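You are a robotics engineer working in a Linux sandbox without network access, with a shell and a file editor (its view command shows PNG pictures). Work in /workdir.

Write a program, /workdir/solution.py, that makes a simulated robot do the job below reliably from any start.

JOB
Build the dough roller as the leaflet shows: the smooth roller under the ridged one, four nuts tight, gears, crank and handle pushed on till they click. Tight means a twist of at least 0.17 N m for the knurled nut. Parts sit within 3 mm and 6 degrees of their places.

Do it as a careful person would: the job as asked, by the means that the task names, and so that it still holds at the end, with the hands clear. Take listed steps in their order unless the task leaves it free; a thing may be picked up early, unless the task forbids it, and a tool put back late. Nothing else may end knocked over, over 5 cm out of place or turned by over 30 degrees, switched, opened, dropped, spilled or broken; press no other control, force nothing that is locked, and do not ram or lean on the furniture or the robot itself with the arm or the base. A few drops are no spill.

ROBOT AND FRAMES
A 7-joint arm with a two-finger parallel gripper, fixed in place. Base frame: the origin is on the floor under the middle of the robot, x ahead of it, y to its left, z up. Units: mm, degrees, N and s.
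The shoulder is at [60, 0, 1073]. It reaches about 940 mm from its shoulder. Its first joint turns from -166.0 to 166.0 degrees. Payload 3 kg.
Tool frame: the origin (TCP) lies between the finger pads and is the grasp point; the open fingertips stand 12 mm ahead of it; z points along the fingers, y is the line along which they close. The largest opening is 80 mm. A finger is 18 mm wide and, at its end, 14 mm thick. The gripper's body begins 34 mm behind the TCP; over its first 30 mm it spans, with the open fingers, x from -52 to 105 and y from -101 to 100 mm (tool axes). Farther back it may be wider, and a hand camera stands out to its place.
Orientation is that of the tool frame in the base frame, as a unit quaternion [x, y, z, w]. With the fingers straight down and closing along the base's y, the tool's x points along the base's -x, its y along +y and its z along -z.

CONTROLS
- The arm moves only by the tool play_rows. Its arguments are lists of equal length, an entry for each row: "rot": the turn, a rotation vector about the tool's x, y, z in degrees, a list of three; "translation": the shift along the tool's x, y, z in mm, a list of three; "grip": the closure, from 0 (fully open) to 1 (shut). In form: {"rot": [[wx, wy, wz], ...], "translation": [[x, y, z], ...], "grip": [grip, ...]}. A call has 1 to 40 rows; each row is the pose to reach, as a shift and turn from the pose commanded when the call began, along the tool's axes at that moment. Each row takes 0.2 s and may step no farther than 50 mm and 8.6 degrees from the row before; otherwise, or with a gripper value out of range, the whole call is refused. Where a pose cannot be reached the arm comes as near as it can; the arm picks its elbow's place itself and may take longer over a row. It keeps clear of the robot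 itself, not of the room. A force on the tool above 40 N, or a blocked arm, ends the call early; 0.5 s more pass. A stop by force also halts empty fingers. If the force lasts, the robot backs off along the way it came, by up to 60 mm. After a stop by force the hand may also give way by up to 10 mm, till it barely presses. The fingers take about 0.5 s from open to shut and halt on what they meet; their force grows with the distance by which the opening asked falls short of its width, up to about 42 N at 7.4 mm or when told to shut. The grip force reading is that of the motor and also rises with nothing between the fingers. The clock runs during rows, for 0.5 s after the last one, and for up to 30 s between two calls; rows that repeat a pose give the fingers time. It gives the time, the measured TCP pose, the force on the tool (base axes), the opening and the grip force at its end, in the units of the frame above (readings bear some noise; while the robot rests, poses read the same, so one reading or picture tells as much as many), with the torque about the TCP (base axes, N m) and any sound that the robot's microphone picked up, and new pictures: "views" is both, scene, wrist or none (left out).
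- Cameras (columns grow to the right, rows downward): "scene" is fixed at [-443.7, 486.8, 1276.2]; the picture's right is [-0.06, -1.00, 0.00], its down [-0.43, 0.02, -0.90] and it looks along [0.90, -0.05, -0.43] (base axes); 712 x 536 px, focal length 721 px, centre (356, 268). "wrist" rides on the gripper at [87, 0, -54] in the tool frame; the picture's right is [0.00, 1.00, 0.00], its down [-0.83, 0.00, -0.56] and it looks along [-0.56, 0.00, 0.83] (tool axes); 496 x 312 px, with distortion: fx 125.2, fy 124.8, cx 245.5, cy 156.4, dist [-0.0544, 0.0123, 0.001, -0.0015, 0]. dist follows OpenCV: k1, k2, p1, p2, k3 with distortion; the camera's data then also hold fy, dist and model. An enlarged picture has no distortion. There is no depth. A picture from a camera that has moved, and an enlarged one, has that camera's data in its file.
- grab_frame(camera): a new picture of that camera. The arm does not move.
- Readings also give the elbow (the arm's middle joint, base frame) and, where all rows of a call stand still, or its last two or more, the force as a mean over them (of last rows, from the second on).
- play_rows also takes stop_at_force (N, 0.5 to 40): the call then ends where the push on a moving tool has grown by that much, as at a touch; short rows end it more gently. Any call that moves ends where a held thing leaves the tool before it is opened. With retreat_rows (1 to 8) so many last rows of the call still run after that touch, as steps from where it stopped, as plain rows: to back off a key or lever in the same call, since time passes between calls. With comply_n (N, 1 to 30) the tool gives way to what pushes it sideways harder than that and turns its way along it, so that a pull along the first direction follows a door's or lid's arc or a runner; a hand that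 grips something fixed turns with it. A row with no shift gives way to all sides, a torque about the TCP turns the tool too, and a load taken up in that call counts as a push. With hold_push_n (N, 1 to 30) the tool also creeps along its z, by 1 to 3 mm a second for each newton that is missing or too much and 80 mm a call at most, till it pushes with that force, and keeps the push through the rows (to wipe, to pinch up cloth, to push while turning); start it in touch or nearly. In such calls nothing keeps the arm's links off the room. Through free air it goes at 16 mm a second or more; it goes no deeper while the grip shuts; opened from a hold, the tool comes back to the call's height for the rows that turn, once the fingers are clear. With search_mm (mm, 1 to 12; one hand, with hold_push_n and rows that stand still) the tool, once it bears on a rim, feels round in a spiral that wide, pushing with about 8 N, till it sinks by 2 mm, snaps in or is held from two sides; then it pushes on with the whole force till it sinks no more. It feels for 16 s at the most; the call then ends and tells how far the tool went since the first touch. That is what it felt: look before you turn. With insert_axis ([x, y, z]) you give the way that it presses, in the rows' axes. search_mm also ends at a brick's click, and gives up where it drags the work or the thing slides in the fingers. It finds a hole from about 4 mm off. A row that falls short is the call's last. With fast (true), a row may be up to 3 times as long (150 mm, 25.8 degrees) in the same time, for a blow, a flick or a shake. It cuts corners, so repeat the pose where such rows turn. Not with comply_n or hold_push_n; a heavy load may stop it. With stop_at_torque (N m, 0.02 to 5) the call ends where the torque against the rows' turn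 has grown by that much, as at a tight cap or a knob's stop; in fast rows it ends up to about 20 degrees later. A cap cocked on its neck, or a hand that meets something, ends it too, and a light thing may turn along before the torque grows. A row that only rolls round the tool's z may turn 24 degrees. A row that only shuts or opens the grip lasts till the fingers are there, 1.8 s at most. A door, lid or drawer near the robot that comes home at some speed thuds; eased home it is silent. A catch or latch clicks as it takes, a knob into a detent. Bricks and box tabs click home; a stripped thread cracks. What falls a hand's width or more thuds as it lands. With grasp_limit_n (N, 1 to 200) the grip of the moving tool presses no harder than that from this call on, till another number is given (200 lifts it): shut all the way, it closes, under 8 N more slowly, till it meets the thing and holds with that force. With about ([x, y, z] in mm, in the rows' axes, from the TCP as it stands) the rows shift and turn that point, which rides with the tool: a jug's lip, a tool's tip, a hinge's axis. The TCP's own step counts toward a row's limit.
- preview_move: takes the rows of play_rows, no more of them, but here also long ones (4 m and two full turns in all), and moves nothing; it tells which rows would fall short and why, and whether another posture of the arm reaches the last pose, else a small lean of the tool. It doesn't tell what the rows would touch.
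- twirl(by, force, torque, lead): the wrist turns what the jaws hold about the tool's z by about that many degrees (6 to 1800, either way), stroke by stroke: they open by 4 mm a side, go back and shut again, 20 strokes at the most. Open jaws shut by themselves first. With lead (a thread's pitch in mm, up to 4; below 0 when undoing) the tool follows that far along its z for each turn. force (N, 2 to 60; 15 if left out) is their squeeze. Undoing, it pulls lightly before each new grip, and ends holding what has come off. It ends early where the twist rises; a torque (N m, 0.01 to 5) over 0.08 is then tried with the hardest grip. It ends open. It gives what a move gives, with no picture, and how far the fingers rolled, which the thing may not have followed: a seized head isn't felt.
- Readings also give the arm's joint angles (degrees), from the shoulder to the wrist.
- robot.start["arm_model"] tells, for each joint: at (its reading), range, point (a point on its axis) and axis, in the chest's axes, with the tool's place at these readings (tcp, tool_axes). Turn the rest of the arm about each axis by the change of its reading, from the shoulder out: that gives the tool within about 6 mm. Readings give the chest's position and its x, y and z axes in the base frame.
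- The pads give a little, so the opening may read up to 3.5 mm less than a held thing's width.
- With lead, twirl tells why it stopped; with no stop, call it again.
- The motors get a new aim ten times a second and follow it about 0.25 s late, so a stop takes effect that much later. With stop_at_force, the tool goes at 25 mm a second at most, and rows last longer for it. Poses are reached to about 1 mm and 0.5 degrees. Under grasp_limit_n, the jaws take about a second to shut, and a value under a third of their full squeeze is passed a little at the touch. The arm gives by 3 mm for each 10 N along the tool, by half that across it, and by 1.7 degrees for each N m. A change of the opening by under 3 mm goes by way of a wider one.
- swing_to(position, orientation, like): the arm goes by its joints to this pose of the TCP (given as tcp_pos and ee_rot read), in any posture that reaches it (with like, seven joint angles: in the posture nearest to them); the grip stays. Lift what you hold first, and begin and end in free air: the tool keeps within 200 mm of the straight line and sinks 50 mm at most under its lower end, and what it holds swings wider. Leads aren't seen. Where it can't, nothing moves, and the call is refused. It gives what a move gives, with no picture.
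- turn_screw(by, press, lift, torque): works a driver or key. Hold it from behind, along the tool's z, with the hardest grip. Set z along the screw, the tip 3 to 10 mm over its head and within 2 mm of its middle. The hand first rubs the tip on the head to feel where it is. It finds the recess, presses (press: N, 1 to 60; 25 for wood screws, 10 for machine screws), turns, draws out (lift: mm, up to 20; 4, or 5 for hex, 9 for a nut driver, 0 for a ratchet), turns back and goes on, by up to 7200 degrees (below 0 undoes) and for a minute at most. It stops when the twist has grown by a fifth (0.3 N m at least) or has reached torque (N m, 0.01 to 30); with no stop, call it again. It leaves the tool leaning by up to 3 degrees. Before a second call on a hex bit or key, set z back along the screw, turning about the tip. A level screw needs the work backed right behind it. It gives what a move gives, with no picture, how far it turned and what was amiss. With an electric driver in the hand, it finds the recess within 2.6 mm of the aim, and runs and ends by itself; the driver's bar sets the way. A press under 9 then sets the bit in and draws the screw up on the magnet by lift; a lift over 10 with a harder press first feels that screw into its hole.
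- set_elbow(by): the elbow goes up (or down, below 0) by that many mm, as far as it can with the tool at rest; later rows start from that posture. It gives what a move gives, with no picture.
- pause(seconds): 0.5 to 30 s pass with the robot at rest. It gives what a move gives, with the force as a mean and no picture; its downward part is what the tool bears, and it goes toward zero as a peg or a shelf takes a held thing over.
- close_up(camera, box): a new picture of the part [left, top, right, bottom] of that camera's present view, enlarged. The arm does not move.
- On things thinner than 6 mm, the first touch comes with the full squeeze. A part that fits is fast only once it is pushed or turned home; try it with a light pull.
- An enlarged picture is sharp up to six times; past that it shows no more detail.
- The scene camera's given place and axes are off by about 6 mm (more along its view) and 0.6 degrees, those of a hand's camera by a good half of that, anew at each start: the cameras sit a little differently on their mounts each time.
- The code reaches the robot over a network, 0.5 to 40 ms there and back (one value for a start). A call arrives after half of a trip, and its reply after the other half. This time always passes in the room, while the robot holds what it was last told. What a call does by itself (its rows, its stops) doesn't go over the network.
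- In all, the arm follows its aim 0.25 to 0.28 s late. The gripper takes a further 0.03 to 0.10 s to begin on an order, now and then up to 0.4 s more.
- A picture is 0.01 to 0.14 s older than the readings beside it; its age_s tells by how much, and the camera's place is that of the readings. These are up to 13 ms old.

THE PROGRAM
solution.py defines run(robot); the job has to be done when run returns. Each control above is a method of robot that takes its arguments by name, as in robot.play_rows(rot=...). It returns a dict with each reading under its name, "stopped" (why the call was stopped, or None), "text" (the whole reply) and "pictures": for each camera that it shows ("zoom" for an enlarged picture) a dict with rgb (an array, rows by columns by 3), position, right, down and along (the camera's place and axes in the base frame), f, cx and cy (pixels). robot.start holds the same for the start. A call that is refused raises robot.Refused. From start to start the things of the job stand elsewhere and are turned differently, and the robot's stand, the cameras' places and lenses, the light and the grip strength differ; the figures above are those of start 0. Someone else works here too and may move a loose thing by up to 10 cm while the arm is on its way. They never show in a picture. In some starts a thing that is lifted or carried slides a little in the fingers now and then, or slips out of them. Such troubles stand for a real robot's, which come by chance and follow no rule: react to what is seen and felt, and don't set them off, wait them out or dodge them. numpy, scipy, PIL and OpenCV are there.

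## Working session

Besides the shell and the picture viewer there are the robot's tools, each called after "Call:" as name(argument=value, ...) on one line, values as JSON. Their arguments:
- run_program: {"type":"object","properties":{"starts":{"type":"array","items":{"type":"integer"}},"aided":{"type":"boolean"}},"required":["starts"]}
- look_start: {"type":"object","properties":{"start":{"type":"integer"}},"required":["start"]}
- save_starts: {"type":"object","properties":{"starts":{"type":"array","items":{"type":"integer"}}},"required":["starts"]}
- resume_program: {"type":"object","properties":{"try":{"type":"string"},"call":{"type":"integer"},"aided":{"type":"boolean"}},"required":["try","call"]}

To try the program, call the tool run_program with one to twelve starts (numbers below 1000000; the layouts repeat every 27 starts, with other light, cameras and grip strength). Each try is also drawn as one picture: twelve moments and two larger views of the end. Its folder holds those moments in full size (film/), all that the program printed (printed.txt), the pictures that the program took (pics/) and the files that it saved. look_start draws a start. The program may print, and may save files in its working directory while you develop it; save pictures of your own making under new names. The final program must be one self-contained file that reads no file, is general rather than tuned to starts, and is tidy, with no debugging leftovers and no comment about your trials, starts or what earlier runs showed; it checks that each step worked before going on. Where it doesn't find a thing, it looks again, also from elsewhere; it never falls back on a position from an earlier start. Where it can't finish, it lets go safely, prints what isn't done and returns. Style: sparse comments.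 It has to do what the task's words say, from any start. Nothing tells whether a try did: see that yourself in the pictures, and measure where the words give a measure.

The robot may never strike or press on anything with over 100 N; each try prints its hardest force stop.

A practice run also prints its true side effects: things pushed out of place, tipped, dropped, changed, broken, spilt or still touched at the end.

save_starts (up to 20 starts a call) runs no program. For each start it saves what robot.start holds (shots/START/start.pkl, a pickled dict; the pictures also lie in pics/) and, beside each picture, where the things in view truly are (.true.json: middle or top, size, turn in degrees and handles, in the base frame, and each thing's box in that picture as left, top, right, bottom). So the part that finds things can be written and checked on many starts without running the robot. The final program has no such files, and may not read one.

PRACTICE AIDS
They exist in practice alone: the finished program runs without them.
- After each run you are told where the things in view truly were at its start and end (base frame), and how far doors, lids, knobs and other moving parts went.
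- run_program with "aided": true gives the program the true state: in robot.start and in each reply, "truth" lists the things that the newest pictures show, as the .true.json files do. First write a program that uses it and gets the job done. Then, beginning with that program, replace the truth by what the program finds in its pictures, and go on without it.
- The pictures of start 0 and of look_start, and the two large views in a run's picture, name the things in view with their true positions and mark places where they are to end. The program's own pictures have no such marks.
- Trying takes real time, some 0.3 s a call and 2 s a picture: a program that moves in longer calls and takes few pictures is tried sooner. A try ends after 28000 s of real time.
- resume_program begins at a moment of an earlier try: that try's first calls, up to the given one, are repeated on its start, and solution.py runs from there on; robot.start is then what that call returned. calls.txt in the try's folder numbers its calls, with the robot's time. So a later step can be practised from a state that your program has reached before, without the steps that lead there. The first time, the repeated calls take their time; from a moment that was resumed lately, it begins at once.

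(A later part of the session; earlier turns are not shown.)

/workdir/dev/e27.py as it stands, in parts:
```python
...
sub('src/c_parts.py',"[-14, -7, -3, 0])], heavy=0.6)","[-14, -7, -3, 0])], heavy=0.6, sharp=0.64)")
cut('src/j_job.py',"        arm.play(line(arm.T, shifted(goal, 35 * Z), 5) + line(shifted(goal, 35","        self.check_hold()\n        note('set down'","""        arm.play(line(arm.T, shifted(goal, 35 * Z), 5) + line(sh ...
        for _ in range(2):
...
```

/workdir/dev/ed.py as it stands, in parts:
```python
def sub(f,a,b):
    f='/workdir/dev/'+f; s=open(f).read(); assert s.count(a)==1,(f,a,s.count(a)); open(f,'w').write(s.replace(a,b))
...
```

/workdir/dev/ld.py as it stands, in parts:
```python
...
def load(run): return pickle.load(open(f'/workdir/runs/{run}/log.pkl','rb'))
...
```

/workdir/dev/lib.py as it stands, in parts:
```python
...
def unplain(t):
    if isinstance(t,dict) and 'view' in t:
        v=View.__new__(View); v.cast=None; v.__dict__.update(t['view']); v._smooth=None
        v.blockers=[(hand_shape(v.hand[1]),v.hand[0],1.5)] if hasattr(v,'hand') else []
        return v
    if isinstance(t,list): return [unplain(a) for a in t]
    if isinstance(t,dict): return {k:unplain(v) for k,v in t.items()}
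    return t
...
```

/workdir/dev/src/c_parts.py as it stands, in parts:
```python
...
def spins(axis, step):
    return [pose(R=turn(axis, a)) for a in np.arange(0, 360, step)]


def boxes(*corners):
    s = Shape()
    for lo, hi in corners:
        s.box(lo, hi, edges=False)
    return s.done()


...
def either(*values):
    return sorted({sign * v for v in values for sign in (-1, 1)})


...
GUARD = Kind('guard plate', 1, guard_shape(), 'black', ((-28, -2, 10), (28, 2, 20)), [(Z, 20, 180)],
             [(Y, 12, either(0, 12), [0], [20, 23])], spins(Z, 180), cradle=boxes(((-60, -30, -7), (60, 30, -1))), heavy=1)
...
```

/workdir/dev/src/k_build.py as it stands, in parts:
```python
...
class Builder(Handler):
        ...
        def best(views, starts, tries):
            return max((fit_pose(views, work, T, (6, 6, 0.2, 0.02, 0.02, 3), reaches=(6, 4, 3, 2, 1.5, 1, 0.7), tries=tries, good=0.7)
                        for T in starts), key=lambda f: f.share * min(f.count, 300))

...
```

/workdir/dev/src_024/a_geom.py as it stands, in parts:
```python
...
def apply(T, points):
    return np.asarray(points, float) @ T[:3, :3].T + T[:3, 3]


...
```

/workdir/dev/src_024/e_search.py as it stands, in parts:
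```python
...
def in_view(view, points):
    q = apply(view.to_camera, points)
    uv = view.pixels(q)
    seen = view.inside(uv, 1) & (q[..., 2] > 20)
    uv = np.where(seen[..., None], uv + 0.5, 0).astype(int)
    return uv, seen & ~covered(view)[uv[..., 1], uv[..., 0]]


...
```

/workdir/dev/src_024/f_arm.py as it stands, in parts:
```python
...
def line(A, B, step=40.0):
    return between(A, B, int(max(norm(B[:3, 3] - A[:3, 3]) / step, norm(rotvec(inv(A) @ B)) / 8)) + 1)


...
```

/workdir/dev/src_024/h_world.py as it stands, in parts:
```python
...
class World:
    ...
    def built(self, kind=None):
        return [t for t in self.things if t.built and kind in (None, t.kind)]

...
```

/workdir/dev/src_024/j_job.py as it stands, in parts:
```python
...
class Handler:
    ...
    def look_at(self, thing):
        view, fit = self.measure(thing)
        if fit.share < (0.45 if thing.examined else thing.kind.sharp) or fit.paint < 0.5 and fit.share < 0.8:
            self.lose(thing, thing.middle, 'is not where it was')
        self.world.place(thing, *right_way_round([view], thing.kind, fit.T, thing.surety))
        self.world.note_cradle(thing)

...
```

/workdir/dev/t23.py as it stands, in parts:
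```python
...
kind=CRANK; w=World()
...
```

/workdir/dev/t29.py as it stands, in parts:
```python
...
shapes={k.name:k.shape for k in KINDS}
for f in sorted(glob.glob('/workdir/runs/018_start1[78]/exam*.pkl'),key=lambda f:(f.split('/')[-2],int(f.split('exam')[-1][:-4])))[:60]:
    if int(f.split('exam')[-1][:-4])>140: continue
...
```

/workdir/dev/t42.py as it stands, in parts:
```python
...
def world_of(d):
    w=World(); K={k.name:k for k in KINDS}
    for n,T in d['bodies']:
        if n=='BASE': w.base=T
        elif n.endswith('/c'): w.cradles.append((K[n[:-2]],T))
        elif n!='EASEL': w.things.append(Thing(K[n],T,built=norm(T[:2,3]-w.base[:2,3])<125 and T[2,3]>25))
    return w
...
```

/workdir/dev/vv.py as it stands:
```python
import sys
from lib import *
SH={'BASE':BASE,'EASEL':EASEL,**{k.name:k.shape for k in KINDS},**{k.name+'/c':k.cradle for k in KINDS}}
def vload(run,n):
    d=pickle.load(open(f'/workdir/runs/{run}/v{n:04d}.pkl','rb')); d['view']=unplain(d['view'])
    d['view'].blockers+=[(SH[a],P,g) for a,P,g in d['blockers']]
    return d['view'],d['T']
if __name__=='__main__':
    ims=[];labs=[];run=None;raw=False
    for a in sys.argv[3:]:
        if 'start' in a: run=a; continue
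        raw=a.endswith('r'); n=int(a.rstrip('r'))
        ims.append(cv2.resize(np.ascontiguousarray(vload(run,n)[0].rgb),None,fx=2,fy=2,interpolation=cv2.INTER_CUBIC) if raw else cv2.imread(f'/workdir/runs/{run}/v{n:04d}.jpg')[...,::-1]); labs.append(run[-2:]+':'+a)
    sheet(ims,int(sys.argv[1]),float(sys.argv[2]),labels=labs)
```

View /workdir/pics/a.jpg

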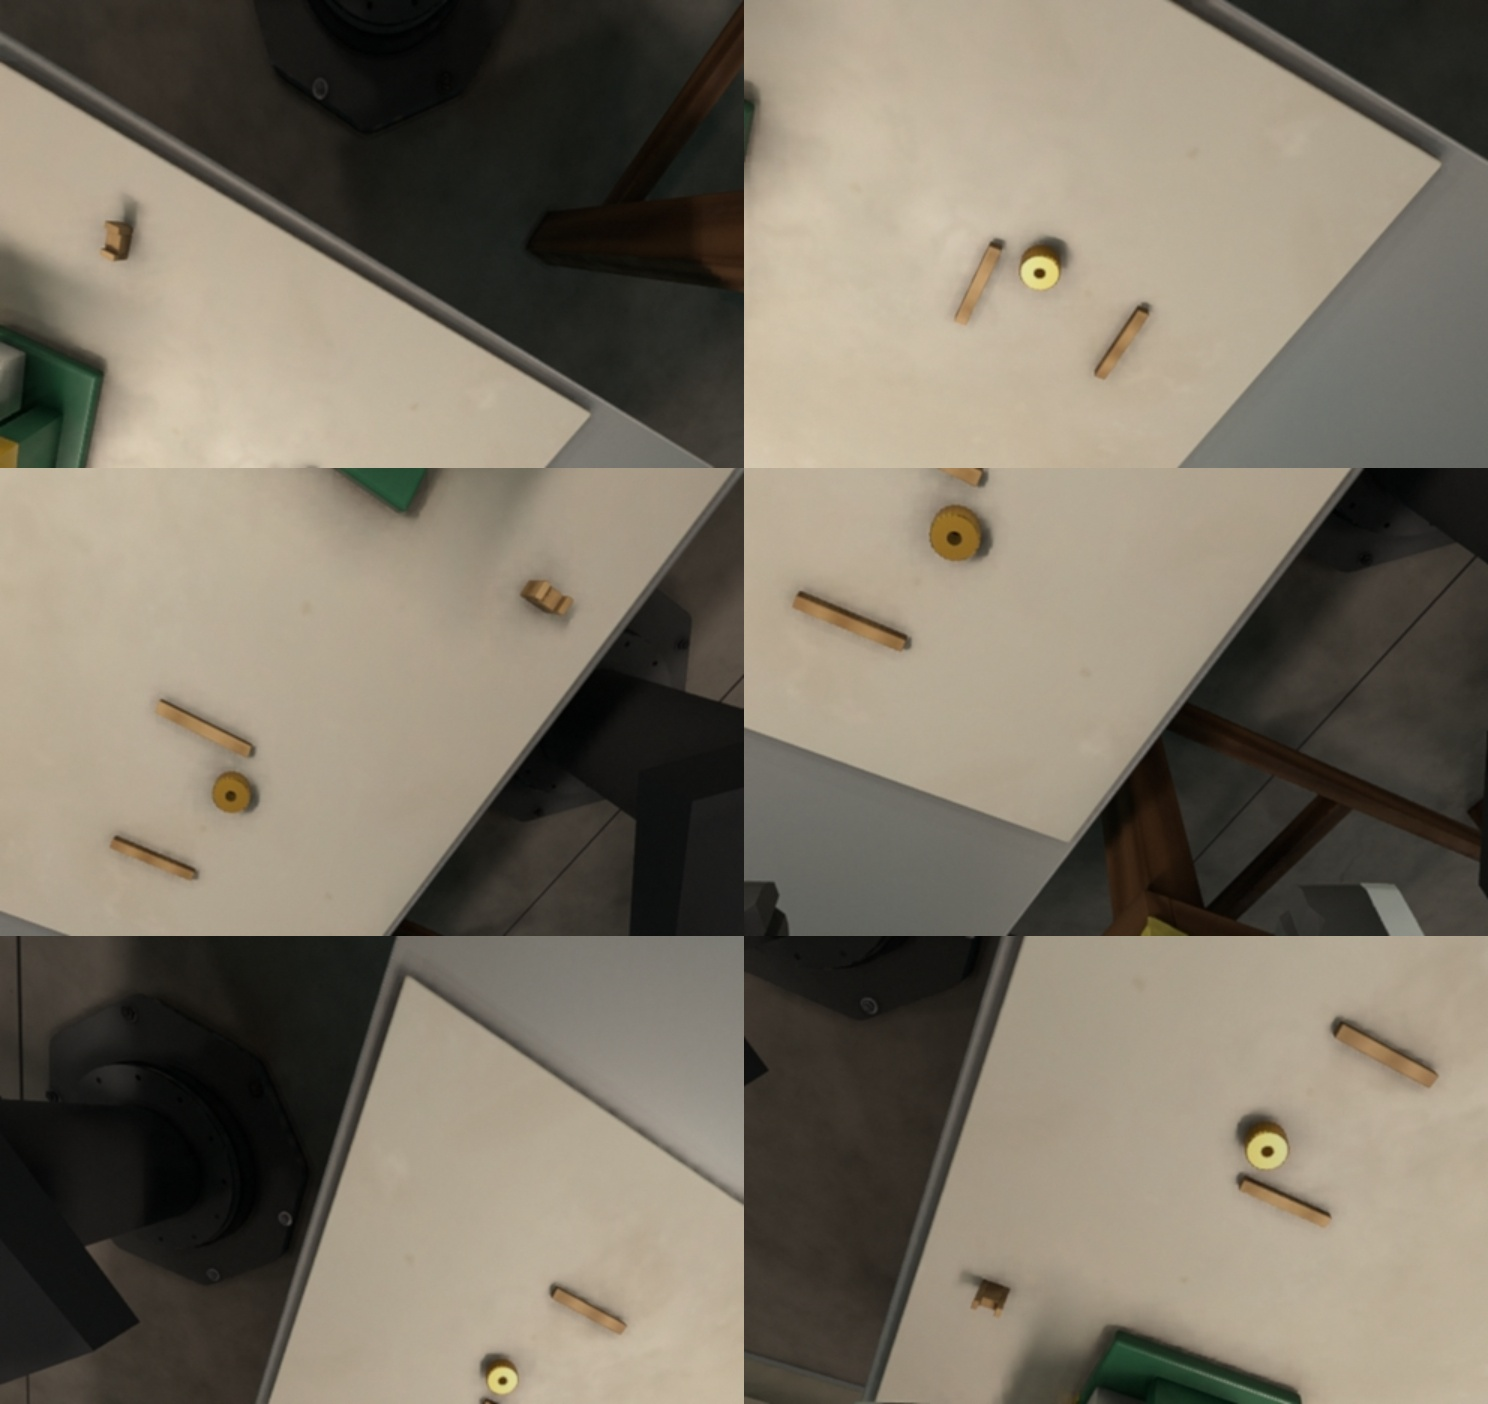

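```bash
cd /workdir/dev; sed -n 95,167p src/c_parts.py | cut -c1-200; cat > t50.py <<'E'
from t42 import *
import sys,glob,os
rows=[]
for r in sorted(glob.glob('/workdir/runs/02[034]_*')):
    ex=sorted(glob.glob(r+'/exam*.pkl'),key=lambda f:int(f.split('exam')[-1][:-4]))
    ro=sorted(glob.glob(r+'/round*.pkl'),key=lambda f:int(f.split('round')[-1][:-4]))
    if not ex: continue
    b=os.path.basename(r)
    d=unplain(pickle.load(open(ex[-1],'rb')))
    if 'bodies' not in d: continue
    w=world_of(d)
    if not w.built(GUARD): continue
    C=[T for k,T in w.cradles if k is GUARD]
    if not C: continue
    g=np.array([[(x,y,-1.) for x in np.arange(-90,90,.5)] for y in np.arange(50,-50,-.5)])
    P=apply(C[0],g); best=None
    for f in ro[-6:]+ex[-3:]:
        for v in unplain(pickle.load(open(f,'rb')))['views']:
            uv,seen=in_view(v,P)
            if best is None or seen.mean()>best[0]: best=(seen.mean(),v.rgb[uv[...,1],uv[...,0]])
    if best[0]>0.7:
        im=np.ascontiguousarray(best[1]); cv2.putText(im,b,(2,12),0,.4,(255,0,0))
        for x in range(-80,81,20): cv2.line(im,(180+2*x,190),(180+2*x,200),(255,0,0))
        cv2.rectangle(im,(60,40),(300,160),(255,0,255)); rows.append(im)
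while len(rows)%3: rows.append(0*rows[0])
cv2.imwrite('/workdir/pics/a.jpg',np.vstack([np.hstack(rows[i:i+3]) for i in range(0,len(rows),3)])[...,::-1])
E
python t50.py
```

```text
class Kind:
    """A sort of part.

    paint: a box inside it that shows its colour. rests: (its up, the paint's height, the period of its turn), the
    usual ones first. pinches: (closing axis, width, grasp points along x, y, z). twin: the axis of a half turn after which it
    looks nearly the same but does not fit. lies: the ways up in which it may be let go.
    """

    def __init__(self, name, count, shape, colour, paint, rests, pinches, symmetry=None, usual=1, twin=(0, 0, 0), cradle=None,
                 heavy=0.3, step=15.0, axis=None, sharp=0.72, lies=()):
        self.name, self.count, self.shape, self.colour = name, count, shape, colour
        self.rests, self.usual, self.pinches, self.cradle, self.heavy = rests, rests[:usual], pinches, cradle, heavy
        self.step, self.axis, self.sharp, self.lies = step, axis, sharp, list(lies)
        self.symmetry = np.array(symmetry or [np.eye(4)])
        self.twin = pose(R=turn(twin, 180))
        self.paint = np.unique(np.array(list(itertools.product(*np.linspace(*np.array(paint, float), 3).T))), axis=0)


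def either(*values):
    return sorted({sign * v for v in values for sign in (-1, 1)})


def block_kind(name, colour, height, notches):
    h = height / 2
    symmetry = [A @ B for A in spins(Z, 180) for B in spins(X, 180)[:len(notches)]]
    pinches = [(X, 16, [0], either(0, 16, 29), either(0, h - 7, h - 1)), (Y, 74, either(0, 5, 9), [0], either(0, h - 8, h - 3, h + 3)),
               (Z, height, either(0, 5, 9), either(0, 27), [0])]
    return Kind(name, 2, block_shape(height, notches), colour, ((-4, -30, 5 - h), (4, 30, h - 5)),
                [(Z, h, 180), (X, 8, 360), (Y, 37, 360), (-Z, h, 180)], pinches, symmetry, 2, Y * (2 - len(notches)))


def roller_kind(name, colour, radius, tip):
    cradle = boxes(*[((x - 4, -9, -22), (x + 4, 9, 2)) for x in (-75, 75)])
    return Kind(name, 1, roller_shape(radius, tip), colour, ((-55, -8, -8), (55, 8, 8)), [(Z, 21, 360)],
                [(Y, 2 * radius, [0], [0], [0, 3])], spins(X, 15), twin=Z, cradle=cradle, heavy=2, axis=X, sharp=0.55)


RAMP = Kind('outlet ramp', 1, ramp_shape(), 'white', ((-45, -14, -18), (45, 14, -4)),
            [(Z, 14, 360), (-Y, 22, 360), (X, 55, 360), (-X, 55, 360), (unit([0, 28, -44]), 18.5, 360), (Y, 22, 360)],
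            [(Y, 44, either(0, 15, 30, 45), [0], [-14, -7, -3, 0])], heavy=0.6, sharp=0.64, lies=[Z])
FEED = Kind('feed block', 1, feed_shape(), 'brown', ((-45, -14, -30), (45, 14, 30)),
            [(Z, 38, 180), (Y, 22, 360), (X, 55, 360), (-Z, 38, 180)],
            [(Y, 44, either(0, 15, 30, 45), [0], either(0, 16, 28)), (Z, 76, either(0, 22, 44), either(0, 12), [0])],
            spins(Z, 180), 2, X, heavy=1)
TALL = block_kind('tall block', 'green', 55, (1,))
MIDDLE = block_kind('middle block', 'yellow', 42, (-1, 1))
CAP = block_kind('cap block', 'red', 24, (-1,))
SMOOTH = roller_kind('smooth roller', 'steel', 20, 118.5)
RIDGED = roller_kind('ridged roller', 'yellow', 19.5, 100.5)
GUARD = Kind('guard plate', 1, guard_shape(), 'black', ((-28, -2, 10), (28, 2, 20)), [(Z, 20, 180)],
             [(Y, 12, either(0, 12), [0], [20, 23])], spins(Z, 180), cradle=boxes(((-60, -30, -7), (60, 30, -1))), heavy=1)
NUT = Kind('knurled nut', 4, nut_shape(), 'brass', ((-6, -6, -3), (6, 6, 3)), [(Z, 7, 0), (X, 12, 180)],
           [(Y, 24, either(0, 5), [0], either(0, 4, 8, 11))], spins(Z, 15), twin=X, axis=Z, sharp=0.6,
           lies=[turn(X, a) @ Z for a in (0, 39, 111, 180)])
GEAR = Kind('gear', 2, gear_shape(), 'black', ((-2, -11, -11), (2, 11, 11)), [(Z, 20, 180), (X, 6, 0)],
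            [(Y, 40.5, either(0, 7, 10, 12), [0], either(0, 3, 6))], [A @ B for A in spins(X, 7.5) for B in spins(Z, 180)], 2, step=7.5, axis=X, sharp=0.55,
            cradle=boxes(((-10, -12, -20), (10, 12, -12)), ((-6, -18, -20), (6, 18, -15))))
CRANK = Kind('roller crank', 1, crank_shape(), 'steel', ((6, -4, -4), (15, 4, 4)), [(Z, 19, 360), (-Z, 13, 360), (X, 10.5, 360)],
             [(Y, 64, [14, 18, 21], [-21], either(0, 4, 8)), (Z, 22, [11, 17], [0, 5], [0]), (X, 7, [13.5], [-27], either(0, 5))]
             + [(turn(X, -5.4 * s) @ Y, 64.3, [18, 21], [-20.5], [8 * s, 10 * s]) for s in (1, -1)],
             usual=2, sharp=0.6, lies=[turn(X, -5.4 * s) @ Z * s for s in (1, -1)],
             cradle=boxes(((3, -13, -19), (6.5, 13, -0.5)), ((10, -48, -19), (17, -36, -8))))
HANDLE = Kind('crank handle', 1, handle_shape(), 'brown', ((-17, -3, -3), (17, 3, 3)), [(Z, 15, 360), (X, 22.5, 0), (-X, 22.5, 0)],
              [(Y, 19, either(0, 3, 6, 12), [0], either(0, 3, 6))], spins(X, 15), twin=Z, axis=X,
              cradle=boxes(((-19, -12, -15), (-13.5, 12, -1)), ((13.5, -12, -15), (19, 12, -1))))
KINDS = [FEED, RIDGED, SMOOTH, GUARD, TALL, MIDDLE, CAP, GEAR, NUT, HANDLE, RAMP, CRANK]

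BASE = base_shape()
CLUTTER = boxes(((-40, -40, 0), (40, 40, 76)))
EASEL = Shape().prism([(8, 124, 0), (8, 262, 265), (8, 310, 0)], X, 432, edges=False).done()
BOARD, TABLE = np.array([[-440.0, -212.0], [442.0, 320.0]]), -12.0
TABLE_TOP = np.array([[-600.0, -250.0], [540.0, 340.0]])
```

View /workdir/pics/a.jpg

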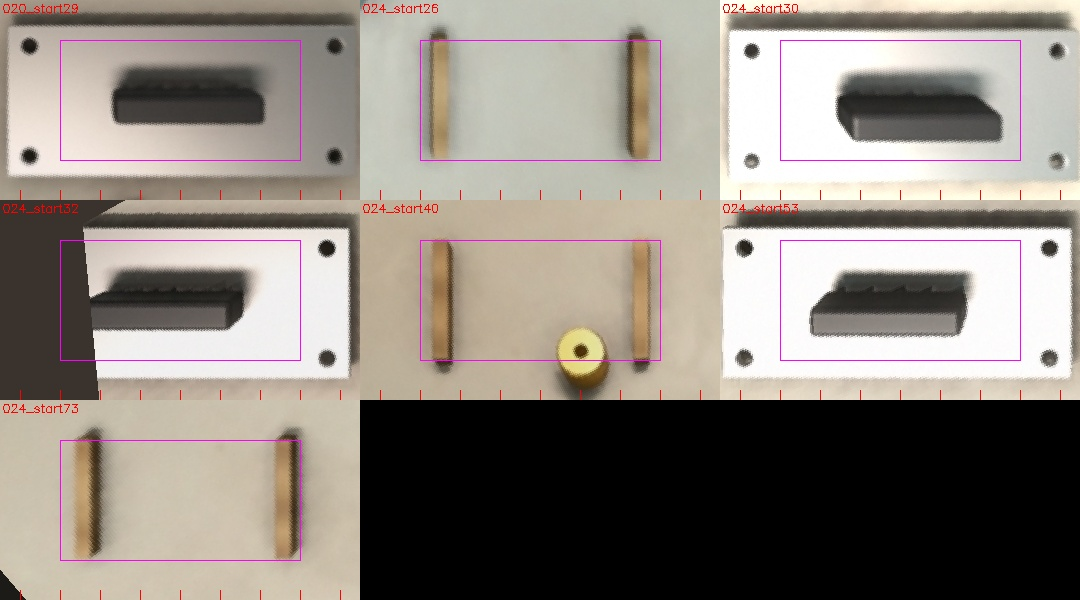

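```bash
cd /workdir/dev; python - <<'E'
from ed import *
sub('src/c_parts.py',"""[(Y, 12, either(0, 12), [0], [20, 23])], spins(Z, 180), cradle=boxes(((-60, -30, -7), (60, 30, -1))), heavy=1)""",
"""[(Y, 12, either(0, 12), [0], [20, 23])], spins(Z, 180), heavy=1,
             cradle=boxes(((-55, -30, -7), (-45, 30, -1)), ((45, -30, -7), (55, 30, -1))))""")
sub('src/j_job.py',"fit.paint < 0.5 and fit.share < 0.8:","fit.paint < 0.5 and fit.share < thing.kind.sharp + 0.08:")
E
f(){ W=${4:-175} ./L $1 | awk -F'[][ ]' -v a=$2 -v b=$3 '$2>=a && $2<=b' | grep -v "twin" | sed 's/^\[\([0-9]*\) [0-9]* [0-9]*\]/\1/'; echo; }; f 024_start32 63 63; f 024_start35 41 41; f 024_start39 176 176; f 024_start42 57 57; f 024_start42 91 91; f 024_start73 96 108; f 024_start32 755 835 | grep -v " go \|found\|plan"; for s in 32 35 39 42; do grep -m2 "examined\|gone" /workdir/runs/024_start$s/log.txt | cut -c1-150; done
```

```text
63 look feed block 0.61 0.88 moved [-1.1 0.72 4.94] [2.44 -7.21 -1.39]
63 TROUBLE the feed block is not where it was

41 look knurled nut 0.00 0.00 moved [-0.01 -0.02 0.04] [0. -0.01 -0.]
41 TROUBLE the knurled nut is not where it was
41 hemmed knurled nut [208.33 -7.28 7.03] True

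176 look middle block 0.32 0.61 moved [0.58 0.38 0.01] [-0.01 0. -1.11]
176 TROUBLE the middle block is not where it was

57 look outlet ramp 0.21 0.91 moved [-1.81 0.03 0.2] [0.03 -0.01 -1.25]
57 TROUBLE the outlet ramp is not where it was

91 look feed block 0.38 0.77 moved [-2.18 3.13 -1.14] [-1.35 -1.48 -0.53]
91 TROUBLE the feed block is not where it was

97 go [-297.51 -168.3 100.23] height 166.11 off (1.09 0.12) [90. 28. 4. 123. -73. 67. -32.] None
98 hold feed block 0.97 [-0.47 -0.09 -0.36 0.1 0.23 0.1] [0.25 0.34 0.7 0.48 0.78 0.55]
99 set down feed block [0.45 0.57 -0.8] [-0.5 0.07 0.5] c2.1 tilt60 lean(+0.6 +0.6) spin-135 z55 op80 sh0 |
101 plan feed block False 44.00 [30. 0. 28.] c1.6 tilt30 lean(-0.4 +0.4) spin135 z85 op59 sh0 | c2.8 tilt60 lean(+0.6 +0.6) spin-135 z66 op59 sh0 |
102 go [-270.2 -179.8 150.] height 134.56 off (16.16 66.55) [77. 11. 3. 137. -70. 32. 3.] stopped in row 12: the held thing left the tool; the commanded pose is now 
102 TROUBLE the arm did not get where it should
102 plan feed block False 44.00 [30. 0. 28.] c1.5 tilt30 lean(-0.4 +0.4) spin135 z85 op59 sh0 | c2.9 tilt60 lean(+0.6 +0.6) spin-135 z66 op59 sh0 |
103 go [-270.2 -179.8 150.] height 142.48 off (1.25 0.53) [29. 13. 37. 149. -41. -8. 15.] None
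104 look feed block 0.33 0.81 moved [-14.76 -1.32 -0.05] [0.02 -0.01 -5.72]
104 TROUBLE the feed block is not where it was
106 elbow (1.38 0.30) [-10.2 8.7 85.2 126.8 -10.6 52.7 4.8] [73.81 0.88 0. 126.62 0.01 52.43 -2.73]
106 go [-263.86 -154.62 260.] height 149.80 off (1.38 0.30) [-10. 9. 85. 127. -11. 53. 5.] None
108 found feed block 1.43 0.92 [-320.31 -151.89 55.01] [1. 0. 0.]
108 found knurled nut 1.03 0.79 [-410.51 -145.92 13.26] [0.85 -0.32 -0.42]

755 push 12 [0.6 -0.03 1.05] [1.9 0.4 -0.4] 39.20 TOUCH
756 push 16 [-0.2 0.27 0.75] [0.4 1.6 -1.4] 39.20 TOUCH
760 hold gear 0.64 [0.78 -0.18 -0.39 0.06 0.38 0.01] [1.09 0.26 0.62 0.97 2.09 0.97]
761 early [-1.12 -0.04 8.71] [-0.8 -0.8 -0.1]
763 early [-0.52 0.86 8.81] [0.3 -0.5 1.1]
765 set down gear [-1.42 -0.74 8.61] [0.1 -0.2 0.9] c0.1 tilt15 lean(-0.3 -0.0) spin-180 z29 op45 sh0 |
766 TROUBLE something lies where the gear was to be set down
766 fit c0.3 tilt17 lean(-0.3 +0.1) spin-179 z122 op45 sh0 |
769 hold gear 0.60 [-0.98 0.06 -0.09 -0. -0.51 0.06] [1.09 0.25 0.6 0.97 2.02 0.97]
770 base now 0.79 363 [0.75 0.8 -0.27 -0.04] [0.35 0.15 0.13 0.27]
772 before [16.29 -0.34 0.33] 0.36 None
773 at [8.19 -0.44 1.23] 0.36 [0.5 0.4 1.] TOUCH
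774 at [0.89 0.26 1.53] 0.34 [5.81 1.55 -0.47] 
775 push 8 [0.49 0.36 1.43] [0.7 0.7 0.9] 39.20 TOUCH
776 push 12 [-0.51 0.66 1.23] [0.2 -1.3 -0.2] 39.20 TOUCH
777 push 16 [-1.51 0.37 1.43] [12.49 -0.76 -2.21] 39.20 
778 fit c0.2 tilt16 lean(-0.3 +0.1) spin-179 z121 op45 sh0 |
780 hold gear 0.70 [0.82 0.19 -0.2 -0.07 0.58 -0.03] [1.03 0.24 0.59 0.97 2.29 0.97]
781 base now 0.80 345 [0.62 0.83 -0.01 -0.04] [0.35 0.16 0.12 0.27]
783 before [16.36 -1.65 -0.97] 0.40 None
784 at [4.96 0.85 0.63] 0.42 [-1.2 -1.1 3.5] TOUCH
785 at [0.46 0.35 0.63] 0.28 [2.53 -0.79 2.43] 
786 push 8 [-0.04 0.65 0.53] [-0.5 -0.7 2.8] 39.20 TOUCH
787 push 12 [-0.64 0.35 0.53] [2. 0.3 0.9] 39.20 TOUCH
788 push 16 [-0.94 -0.05 0.64] [13.16 1.44 -1.92] 39.20 
793 relocate 0.89 3043 [-0.77 -0.41 -0.15] 0.04
793 fit c0.4 tilt17 lean(-0.3 +0.1) spin-179 z121 op45 sh0 |
796 hold gear 0.73 [0.69 0.05 -0.3 -0.01 0.69 0.] [1.12 0.24 0.63 0.97 2.64 0.99]
797 base now 0.79 337 [0.95 0.49 -0.22 -0.04] [0.36 0.17 0.12 0.27]
799 before [16.58 -1.16 -1.27] 0.37 None
800 at [0.18 0.14 0.73] 0.41 [1. -0.2 -1.] TOUCH
801 push 8 [0.08 0.04 0.83] [0.6 0.9 -0.] 39.20 TOUCH
802 push 12 [0.08 0.54 0.83] [2.6 -0.7 -0.1] 39.20 TOUCH
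803 push 16 [-0.02 -0.26 0.83] [1.2 2.5 -0.8] 39.20 TOUCH
807 hold gear 0.66 [0.47 0.34 -1.06 -0.11 1.33 -0.02] [1.36 0.24 0.8 0.98 2.29 0.98]
808 set down gear [-0.29 -2.87 -0.92] [-0.1 -0.9 0.6] c0.0 tilt0 lean(-0.0 -0.0) spin57 z34 op54 sh0 |
812 look gear 0.29 0.91 moved [-3.2 -5.7 -0.01] [-0.05 -0.08 1.98]
812 TROUBLE the gear is not where it was
823 elbow (1.91 0.32) [-14.1 23.8 -16.2 95.9 7.2 61. 90.8] [-28.08 23.09 -0. 95.6 0.01 61.28 95.17]
825 examined gear (0.68 0.68) [0.14 0.33 -0.1] [1. 0. -0.]
828 look gear 0.72 0.91 moved [-0.31 -0.47 0.11] [-0. 0. 0.]
831 at grasp [0.21 -1.35 -0.01] [0.11 -0.02 0.11] None
832 gripped 39.40 40.50 [-0.12 0.12 0.01]
834 hold gear 0.76 [0.26 -0.36 -0.47 0.1 -0.4 0.08] [0.87 0.23 0.75 0.98 2.25 0.99]
834 fit c1.5 tilt45 lean(-0.7 -0.0) spin-180 z114 op45 sh0 |

[75 131 297] examined feed block (0.90 0.94) [ 7.44 -4.04 19.76] [ 0.01 -0.3   0.96]
[825 1798 1789] examined gear (0.68 0.68) [ 0.14  0.33 -0.1 ] [ 1.  0. -0.]
[139 256 351] examined tall block () None None
[151 285 387] examined tall block () None None
[188 342 427] examined middle block (0.93 0.94) [-1.07  0.56 -0.43] [ 0. -0.  1.]
[267 476 517] examined cap block (0.93 0.93) [-0.05  0.01 -0.25] [ 0. -0.  1.]
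[69 132 301] examined outlet ramp (0.76 0.76) [ -6.86  11.77 -17.61] [-0.  0.  1.]
[94 186 325]   gone knurled nut [-310.  100.    7.] 0.02
```

```bash
cd /workdir/dev; cat > F <<'E'
#!/bin/bash
W=${4:-175} ./L $1 | awk -F'[][ ]' -v a=$2 -v b=$3 '$2>=a && $2<=b' | grep -v "twin" | sed 's/^\[\([0-9]*\) [0-9]* [0-9]*\]/\1/'; echo
E
chmod +x F; ./F 024_start32 725 756 | grep "at \[\|placed\|push\|fit\|remedy"; ./F 024_start32 836 850 | grep "at \[\|placed\|push\|fit\|remedy"; grep "placed ridged" /workdir/runs/024_start32/log.txt; for r in /workdir/runs/02[0-4]_*; do echo -n "$(basename $r): "; grep "push [0-9]" $r/log.txt | sed -E 's/.*push ([0-9]+) \[ *([-0-9.]+).*/\1@\2/; ' | tr '\n' ' '; echo; done | grep "@"; ./F 024_start53 1000 1500 150| grep "STEP\|TROUBLE\|relocate\|base now\|stroke\|set down\|FORCE"
```

```text
726 at [8.94 -1.02 0.62] 0.08 [0.5 0.8 -0.6] TOUCH
727 at [5.84 -0.52 1.52] 0.91 [-1.7 2.3 -0.9] TOUCH
728 at [2.54 -0.02 1.62] 0.95 [2.9 0.95 -0.51] 
729 push 8 [1.94 -0.02 1.23] [0.9 1.3 -0.9] 39.20 TOUCH
730 push 12 [1.24 -0.12 1.43] [0.6 -0.1 -0.3] 39.20 TOUCH
731 push 16 [0.64 -0.42 1.23] [1.1 0.5 -0.1] 39.20 TOUCH
732 fit c0.2 tilt17 lean(-0.3 +0.1) spin-179 z122 op45 sh0 |
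738 at [1.54 0.42 1.97] 0.20 [0.2 0.1 0.2] TOUCH
739 push 8 [1.24 0.62 1.97] [1.3 0.4 0.5] 39.20 TOUCH
740 push 12 [0.44 0.52 1.87] [1. -0.4 -0.1] 39.20 TOUCH
741 push 16 [-0.06 0.22 1.87] [1. 0.2 -0.7] 39.20 TOUCH
746 fit c0.4 tilt17 lean(-0.3 +0.1) spin-179 z121 op45 sh0 |
753 at [1.3 0.47 0.75] 0.20 [1.3 0.4 -0.] TOUCH
754 push 8 [1.1 0.17 0.75] [0.6 -0. -0.3] 39.20 TOUCH
755 push 12 [0.6 -0.03 1.05] [1.9 0.4 -0.4] 39.20 TOUCH
756 push 16 [-0.2 0.27 0.75] [0.4 1.6 -1.4] 39.20 TOUCH
841 at [-0.62 0.02 -0.08] 0.32 [2.75 -1.02 -1.73] heard: snap
847 placed gear 0.75 100 0.91 [-0.64 1.03 -0.06] [0. -0.19 -0.03] [93.59 0.69 112.94]
[226 410 496] placed ridged roller 0.94 208 0.91 [0.81 1.84 0.81] [-0.   -0.64  0.14] [  0.81   1.84 113.81]
020_start10: 8@-1.21 
020_start17: 8@-1.24 8@-3.96 
020_start18: 8@-1.69 
020_start36: 8@-1.85 
023_start20: 8@-1.36 
023_start21: 8@-0.64 
023_start23: 8@-1.52 
023_start25: 8@-1.55 
023_start29: 8@-1.73 
023_start33: 8@-1.41 
024_start26: 8@-2. 8@-2.34 12@-3.12 16@-6.44 8@-3.78 12@-4.49 16@-5.48 8@-3.75 12@-4.67 16@-5.8 8@-2.55 12@-3.47 16@-4.89 8@-2.66 12@-3.37 16@-4.43 8@-1.98 12@-2.89 16@-4.59 8@-2.19 12@-3.4 16@-4.39 8@-3.53 12@-4.38 16@-5.87 8@-2.94 12@-3.5 16@-5.76 
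024_start31: 8@-0.73 
024_start32: 8@1.94 12@1.24 16@0.64 8@1.24 12@0.44 16@-0.06 8@1.1 12@0.6 16@-0.2 8@0.49 12@-0.51 16@-1.51 8@-0.04 12@-0.64 16@-0.94 8@0.08 12@0.08 16@-0.02 
024_start73: 8@-0.51 
1086 base now 0.92 428 [-0.55 -0.09 -0.41 0.31] [0.26 0.19 0.25 0.16]
1087 STEP knurled nut
1099 TROUBLE the gear slipped out
1111 TROUBLE the knurled nut slipped out
1135 base now 0.91 283 [-0.45 -0.18 -0.3 0.32] [0.27 0.15 0.2 0.13]
1139 twirl [-0.49 0.79 12.37] [-0. 0. 0.01] 34.80 99.10 fingers rolled: 1120.0 | strokes: 7
1142 twirl [-0.56 0.58 10.17] [0.06 0.25 -0.46] 35.20 99.50 fingers rolled: 1080.0 | strokes: 7
1145 twirl [-0.56 0.86 9.17] [-0.09 0.05 0.04] 34.80 -57.10 fingers rolled: 2.0 | strokes: 2 | stopped: the twist at the wrist rose to the
1357 base now 0.86 335 [-0.47 -0.06 -0.33 0.41] [0.28 0.15 0.25 0.13]
1358 STEP gear
1382 base now 0.88 634 [0. -0.79 -0.07 0.02] [0.12 0.16 0.06 0.17]
1391 base now 0.73 407 [-0.43 0.56 -0.09 0.31] [0.3 0.14 0.33 0.2]
1392 STEP gear
1405 base now 0.91 330 [-0.16 0.38 -0.31 0.15] [0.5 0.24 0.19 0.3]
1414 base now 0.20 489 [-0.52 0.01 0.04 0.] [0.42 0.27 0.36 0.33]
1418 relocate 0.90 3023 [-8.71 11.07 -0.18] 8.05
1421 STEP roller crank
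1433 set down roller crank [-0.6 -0.22 -0.19] [-0.14 -0.14 0.5] c1.8 tilt30 lean(-0.5 -0.0) spin-0 z19 op79 sh0 |
1446 base now 0.84 367 [0.1 0.43 -0.07 0.06] [0.19 0.19 0.1 0.24]
1455 base now 0.87 252 [-0.43 0.87 -0.03 0.01] [0.36 0.31 0.34 0.26]
1457 STEP crank handle
1481 base now 0.81 100 [-0.01 0.61 0.02 -0.13] [0.44 0.46 0.37 0.33]
```

```bash
cd /workdir/dev; ./F 024_start53 1400 1421; grep -A14 "^#141[012] \|^#1409 " /workdir/runs/024_start53/texts.txt | grep "^#\|joint angles\|out of\|force\|stopped\|elbow" | grep -v grip_force | cut -c1-170;  python vv.py 3 0.6 024_start32 723 750 751 796 797 847
```

```text
1401 hold gear 0.80 [0.66 -0.01 -0.17 0. -0.22 0.] [0.8 0.23 0.7 0.98 2.18 0.98]
1401 fit c1.6 tilt45 lean(-0.7 +0.0) spin180 z113 op46 sh0 |
1403 go [137.44 -0. 113.27] height 162.11 off (1.63 0.37) [-86. 70. 19. 44. 20. 93. -124.] None
1404 hold gear 0.77 [1.15 0.07 0.44 -0.01 -0.2 -0.01] [0.88 0.21 0.72 0.98 2.23 0.98]
1405 base now 0.91 330 [-0.16 0.38 -0.31 0.15] [0.5 0.24 0.19 0.3]
1407 before [16.37 0.6 0.33] 0.38 None
1408 at [-1.24 0.35 0.02] 0.26 [3.74 3.43 -1.88] heard: snap | TOUCH
1408 strained [-1.24 0.35 0.02] [3.74 3.43 -1.88] (0.02 0.02 0.06)
1409 eased [-1.31 0.28 0.02] [0.86 3.84 -1.35] (-0.03 -0.01 0.07) 
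1410 released 45.90 [0.33 0.18 0.11] 
1412 swing (52.71 36.72) [-80.6 87.9 44. 6.3 -11.8 106.1 -116.5] [-67.54 39.57 0.01 81.79 0.05 58.63 -112.44]
1413 go [134.27 -0. 175.5] height 114.34 off (0.64 0.13) [-67. 40. -0. 81. 0. 59. -113.] None
1414 base now 0.20 489 [-0.52 0.01 0.04 0.] [0.42 0.27 0.36 0.33]
1415 go [240. -113.54 238.69] height 175.62 off (1.17 0.09) [-66. 23. -16. 103. 16. 48. -46.] None
1417 go [-240. -113.54 238.69] height 238.69 off (1.94 0.17) [-29. 4. -6. 129. -2. 37. 12.] None
1418 relocate 0.90 3023 [-8.71 11.07 -0.18] 8.05
1420 go [124.42 27.18 175.5] height 195.50 off (0.95 0.29) [-66. 44. 1. 74. -0. 62. -111.] None
1421 placed gear 0.73 102 0.91 [-0.99 1.16 0.39] [0.01 -0.08 0.09] [84.37 25.54 113.39]
1421 STEP roller crank
1421 plan roller crank False 64.30 [18. -20.5 10.] c1.4 tilt30 lean(+0.5 -0.1) spin-179 z29 op79 sh0 | c1.8 tilt30 lean(-0.5 -0.0) spin-0 z19 op79 sh0 |

#1409 play_rows {'rot': (6, [0.0, 0.0, 0.0]), 'translation': (6, [0.0, 0.0, 0.0]), 'grip': (6, 1.0), 'comply_n': 1}
wrist_force: [2.6, -2.4, -1.1]
mean force: [2.1, -3.33, -1.35]
joint angles: [-87.3, 63.2, 22.3, 56.5, 18.9, 85.4, -122.7]
elbow: [105.3, -314.4, 1149.0]
#1410 play_rows {'rot': (3, [0.0, 0.0, 0.0]), 'translation': (3, [0.0, 0.0, 0.0]), 'grip': (3, 0.42)}
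wrist_force: [1.1, 0.8, 0.7]
mean force: [-0.11, -0.36, 0.11]
joint angles: [-87.2, 63.3, 22.3, 56.3, 18.9, 85.6, -122.7]
elbow: [109.3, -316.7, 1147.0]
#1411 play_rows {'rot': (6, [0.0, 0.0, 0.0]), 'translation': (6, [35.5, -0.15, -35.21]), 'grip': (6, 0.42)}
wrist_force: [-0.2, 0.0, -0.4]
mean force: [-0.53, 0.35, 0.36]
joint angles: [-90.1, 82.8, 45.9, 25.5, -6.7, 100.4, -116.4]
elbow: [119.0, -321.9, 1056.5]
#1412 play_rows {'rot': (9, [0.13, 44.64, -0.38]), 'translation': (9, [-56.85, -1.87, -29.83]), 'grip': (9, 0.42)}
wrist_force: [-0.2, 0.2, -0.8]
joint angles: [-80.6, 87.9, 44.0, 6.3, -11.8, 106.1, -116.5]
elbow: [168.3, -304.3, 1025.3]
out of reach, approached as far as the arm can: row 2 (row 2: joint 4 at its end (1 is at the shoulder); short by 5.0 mm and 3.0 degrees)
#1413 swing_to {'position': [336.935050916489, -668.7740967437103, 927.5787664304395], 'like': [-67.54075998676551, 39.57130197548877, 0.014107325597286694, 81.7949998819[ WARN:0@0.295] global loadsave.cpp:275 findDecoder imread_('/workdir/runs/024_start32/v0751.jpg'): can't open/read file: check file path/integrity
Traceback (most recent call last):
  File "/workdir/dev/vv.py", line 13, in <module>
    ims.append(cv2.resize(np.ascontiguousarray(vload(run,n)[0].rgb),None,fx=2,fy=2,interpolation=cv2.INTER_CUBIC) if raw else cv2.imread(f'/workdir/runs/{run}/v{n:04d}.jpg')[...,::-1]); labs.append(run[-2:]+':'+a)
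                                                                                                                              ~~~~~~~~~~~~~~~~~~~~~~~~~~~~~~~~~~~~~~~~~~~~~~~^^^^^^^^^^
TypeError: 'NoneType' object is not subscriptable
```

View /workdir/pics/a.jpg

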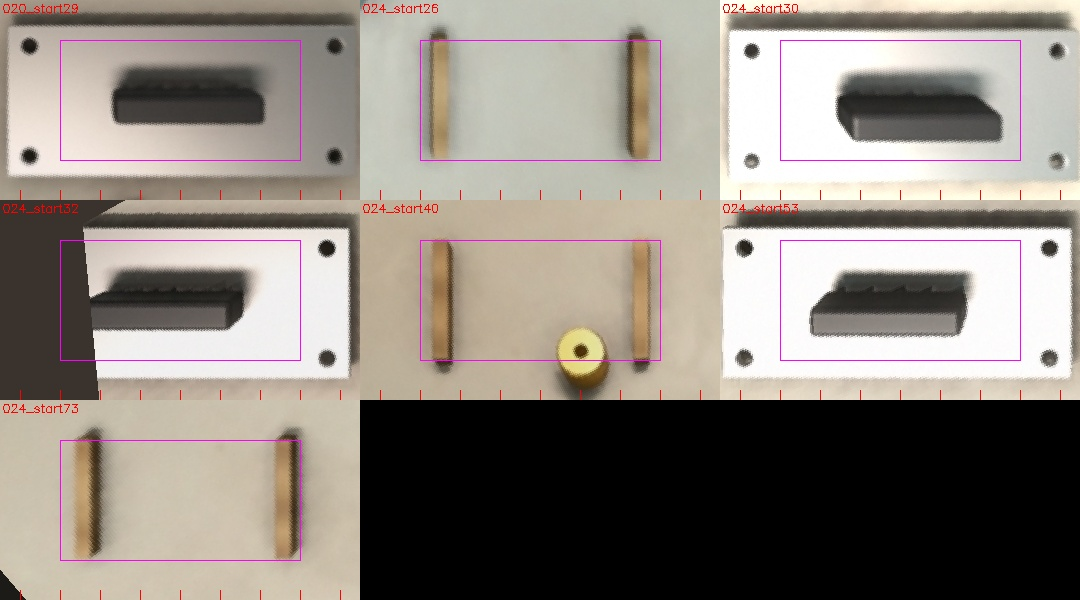

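```bash
cd /workdir/dev; ./F 024_start32 690 738 150 | grep "hold\|placed\|base now\|plan\|at \[" ;  python vv.py 3 0.7 024_start32 722 723 735 796 797 847
```

```text
691 plan gear True 40.50 [12. 0. 6.] c0.6 tilt30 lean(-0.5 -0.0) spin0 z28 op56 sh0 | c2.3 tilt52 lean(-0.5 +0.6) spin13 z75 op46 sh0 |
697 hold gear 0.77 [0.03 -0.24 0.91 0.3 -0.28 -0.42] [0.61 0.23 0.53 0.9 0.65 0.73]
700 hold gear 0.72 [0.17 -0.87 -0.05 0.45 -0.14 -0.38] [0.6 0.23 0.52 0.89 0.72 0.72]
701 base now 0.89 591 [0.23 -1.35 -1. 0.06] [0.11 0.13 0.06 0.15]
704 at [25.74 -0.77 0.2] 0.57 [-0.2 -0. -0.7] TOUCH
705 at [-1.56 -0.36 -0.29] 0.27 [2.8 0.88 -1.03] heard: snap
710 base now 0.69 406 [0.15 0.48 -0.12 -0.11] [0.29 0.12 0.31 0.21]
711 placed gear 0.61 97 0.81 [-0.95 0.42 0.17] [0. -0.02 -0.02] [94.05 0.42 71.17]
711 plan gear True 40.50 [10. 0. 6.] c0.2 tilt15 lean(-0.3 +0.0) spin179 z26 op56 sh0 | c0.2 tilt15 lean(-0.3 +0.0) spin180 z119 op46 sh0 
714 plan gear True 40.50 [10. 0. 6.] c0.1 tilt15 lean(-0.3 -0.0) spin-180 z28 op56 sh0 | c0.2 tilt15 lean(-0.3 +0.0) spin180 z119 op46 sh0
719 hold gear 0.76 [0.94 -0.36 2.22 0.09 0.13 0.04] [1. 0.22 0.6 0.98 1.88 0.96]
722 hold gear 0.79 [-0.01 -0.06 0.42 0.02 0.38 0.01] [0.93 0.21 0.5 0.97 1.91 0.97]
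723 base now 0.77 348 [0.5 -0. -0.13 -0.03] [0.35 0.17 0.12 0.27]
726 at [8.94 -1.02 0.62] 0.08 [0.5 0.8 -0.6] TOUCH
727 at [5.84 -0.52 1.52] 0.91 [-1.7 2.3 -0.9] TOUCH
728 at [2.54 -0.02 1.62] 0.95 [2.9 0.95 -0.51] 
734 hold gear 0.58 [-0.72 -0.47 -0.55 0.17 -0.3 0.07] [1.22 0.26 0.65 0.97 2.26 0.97]
735 base now 0.78 361 [0.34 0.14 -0.01 -0.05] [0.35 0.15 0.13 0.27]
738 at [1.54 0.42 1.97] 0.20 [0.2 0.1 0.2] TOUCH
```

View /workdir/pics/a.jpg

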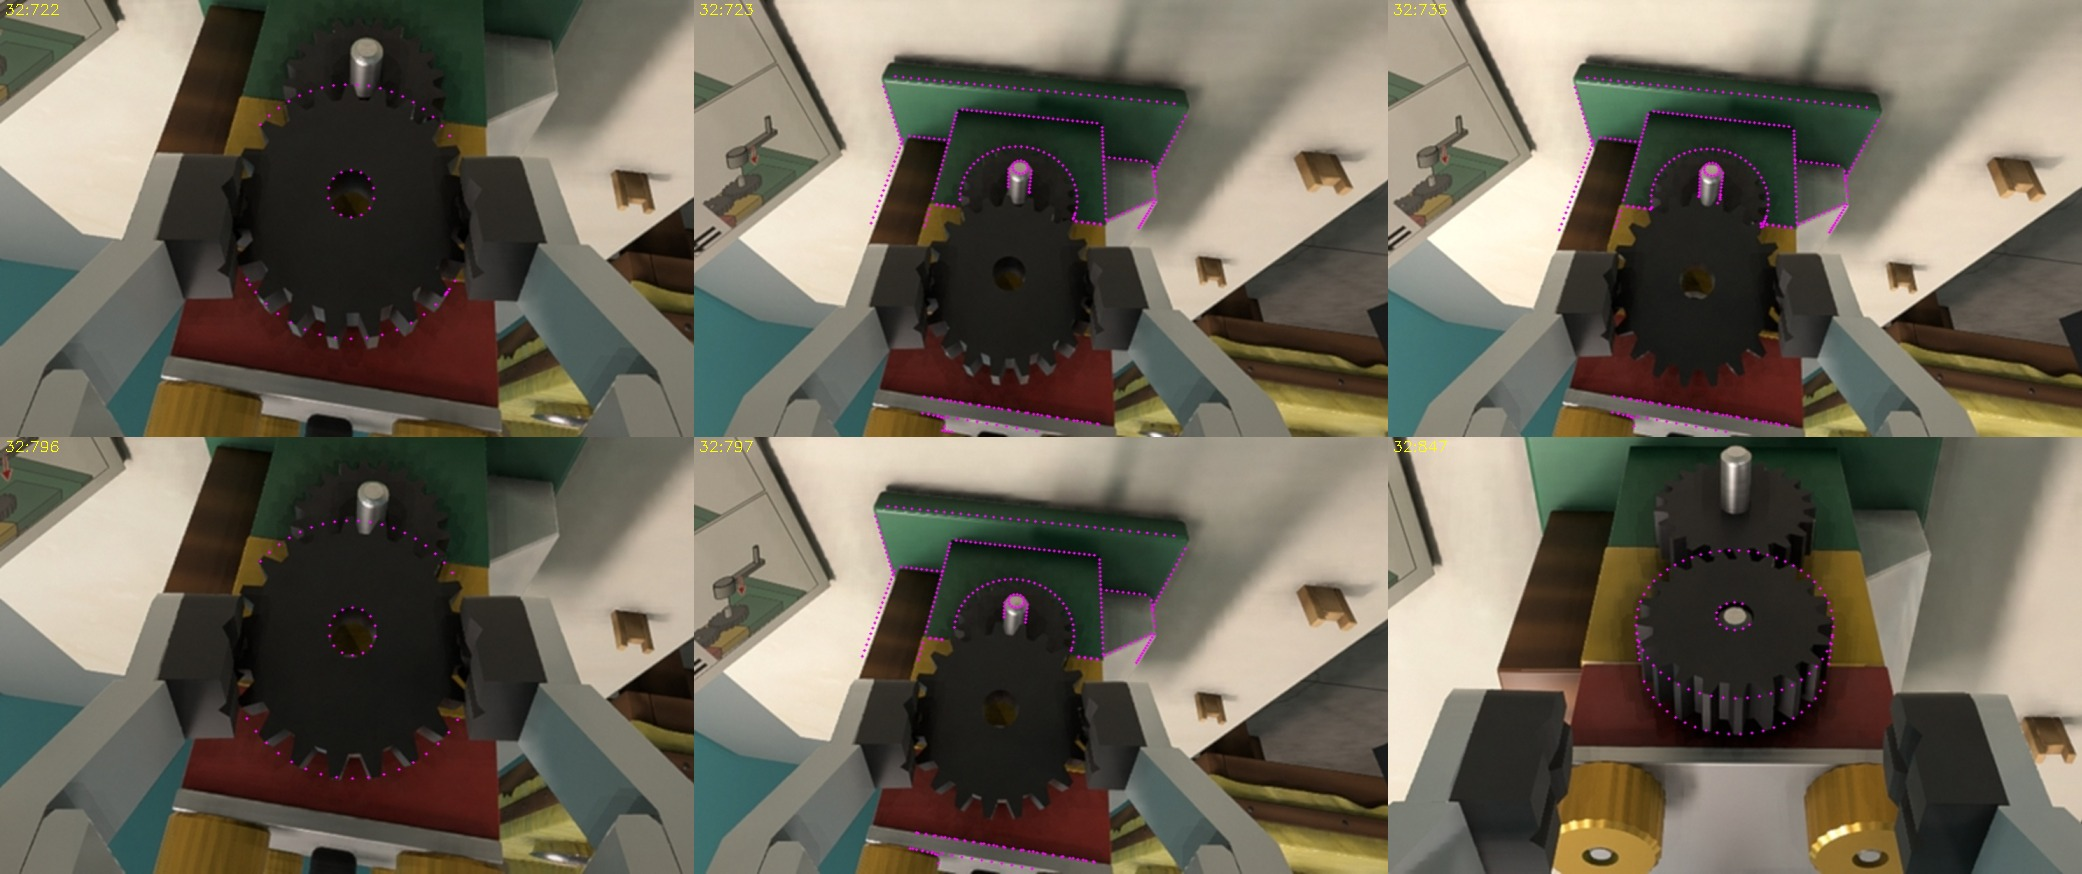

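```bash
cd /workdir/dev; grep -n "def vload" -A14 vv.py lib.py ld.py | cut -c1-200 | head -30; sed -n '/^def fit_pose/,$p' src/d_view.py; grep -n "def gear_shape" -A10 src/c_parts.py
```

```text
vv.py:4:def vload(run,n):
vv.py-5-    d=pickle.load(open(f'/workdir/runs/{run}/v{n:04d}.pkl','rb')); d['view']=unplain(d['view'])
vv.py-6-    d['view'].blockers+=[(SH[a],P,g) for a,P,g in d['blockers']]
vv.py-7-    return d['view'],d['T']
vv.py-8-if __name__=='__main__':
vv.py-9-    ims=[];labs=[];run=None;raw=False
vv.py-10-    for a in sys.argv[3:]:
vv.py-11-        if 'start' in a: run=a; continue
vv.py-12-        raw=a.endswith('r'); n=int(a.rstrip('r'))
vv.py-13-        ims.append(cv2.resize(np.ascontiguousarray(vload(run,n)[0].rgb),None,fx=2,fy=2,interpolation=cv2.INTER_CUBIC) if raw else cv2.imread(f'/workdir/runs/{run}/v{n:04d}.jpg')[...,::-1]); l
vv.py-14-    sheet(ims,int(sys.argv[1]),float(sys.argv[2]),labels=labs)
def fit_pose(views, shape, T, loose=(8, 8, 8, 8, 8, 8), frame=None, **options):
    """Refines the pose T; loose gives the freedom along and about the axes of frame."""
    frame = pose(T[:3, 3]) if frame is None else frame
    within = inv(frame) @ T
    result = best_fit([(v, shape, lambda x, v=v: v.to_camera @ frame @ twist(x) @ within) for v in views], loose, **options)
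    result.T = frame @ twist(result.x) @ within
    return result
69:def gear_shape():
70-    s = Shape(2.5).tube((-6, 0, 0), (6, 0, 0), 22.5, weight=0.5)
71-    return s.ring((-6, 0, 0), -X, 4.25, weight=2).ring((6, 0, 0), X, 4.25, weight=2).done()
72-
73-
74-def crank_shape():
75-    s = Shape(2).tube((0, 0, 0), (20.1, 0, 0), 11).ring((0, 0, 0), -X, 5.55)
76-    s.box((10.45, -52.65, -5.6), (16.4, -9.5, 5.6), gap=lambda p: p[1] > -11)
77-    return s.tube((16.4, -THROW, 0), (44.7, -THROW, 0), 2.95, ends=(False, False)).ring((44.7, -THROW, 0), X, 2.5, rim=True).done()
78-
79-
```

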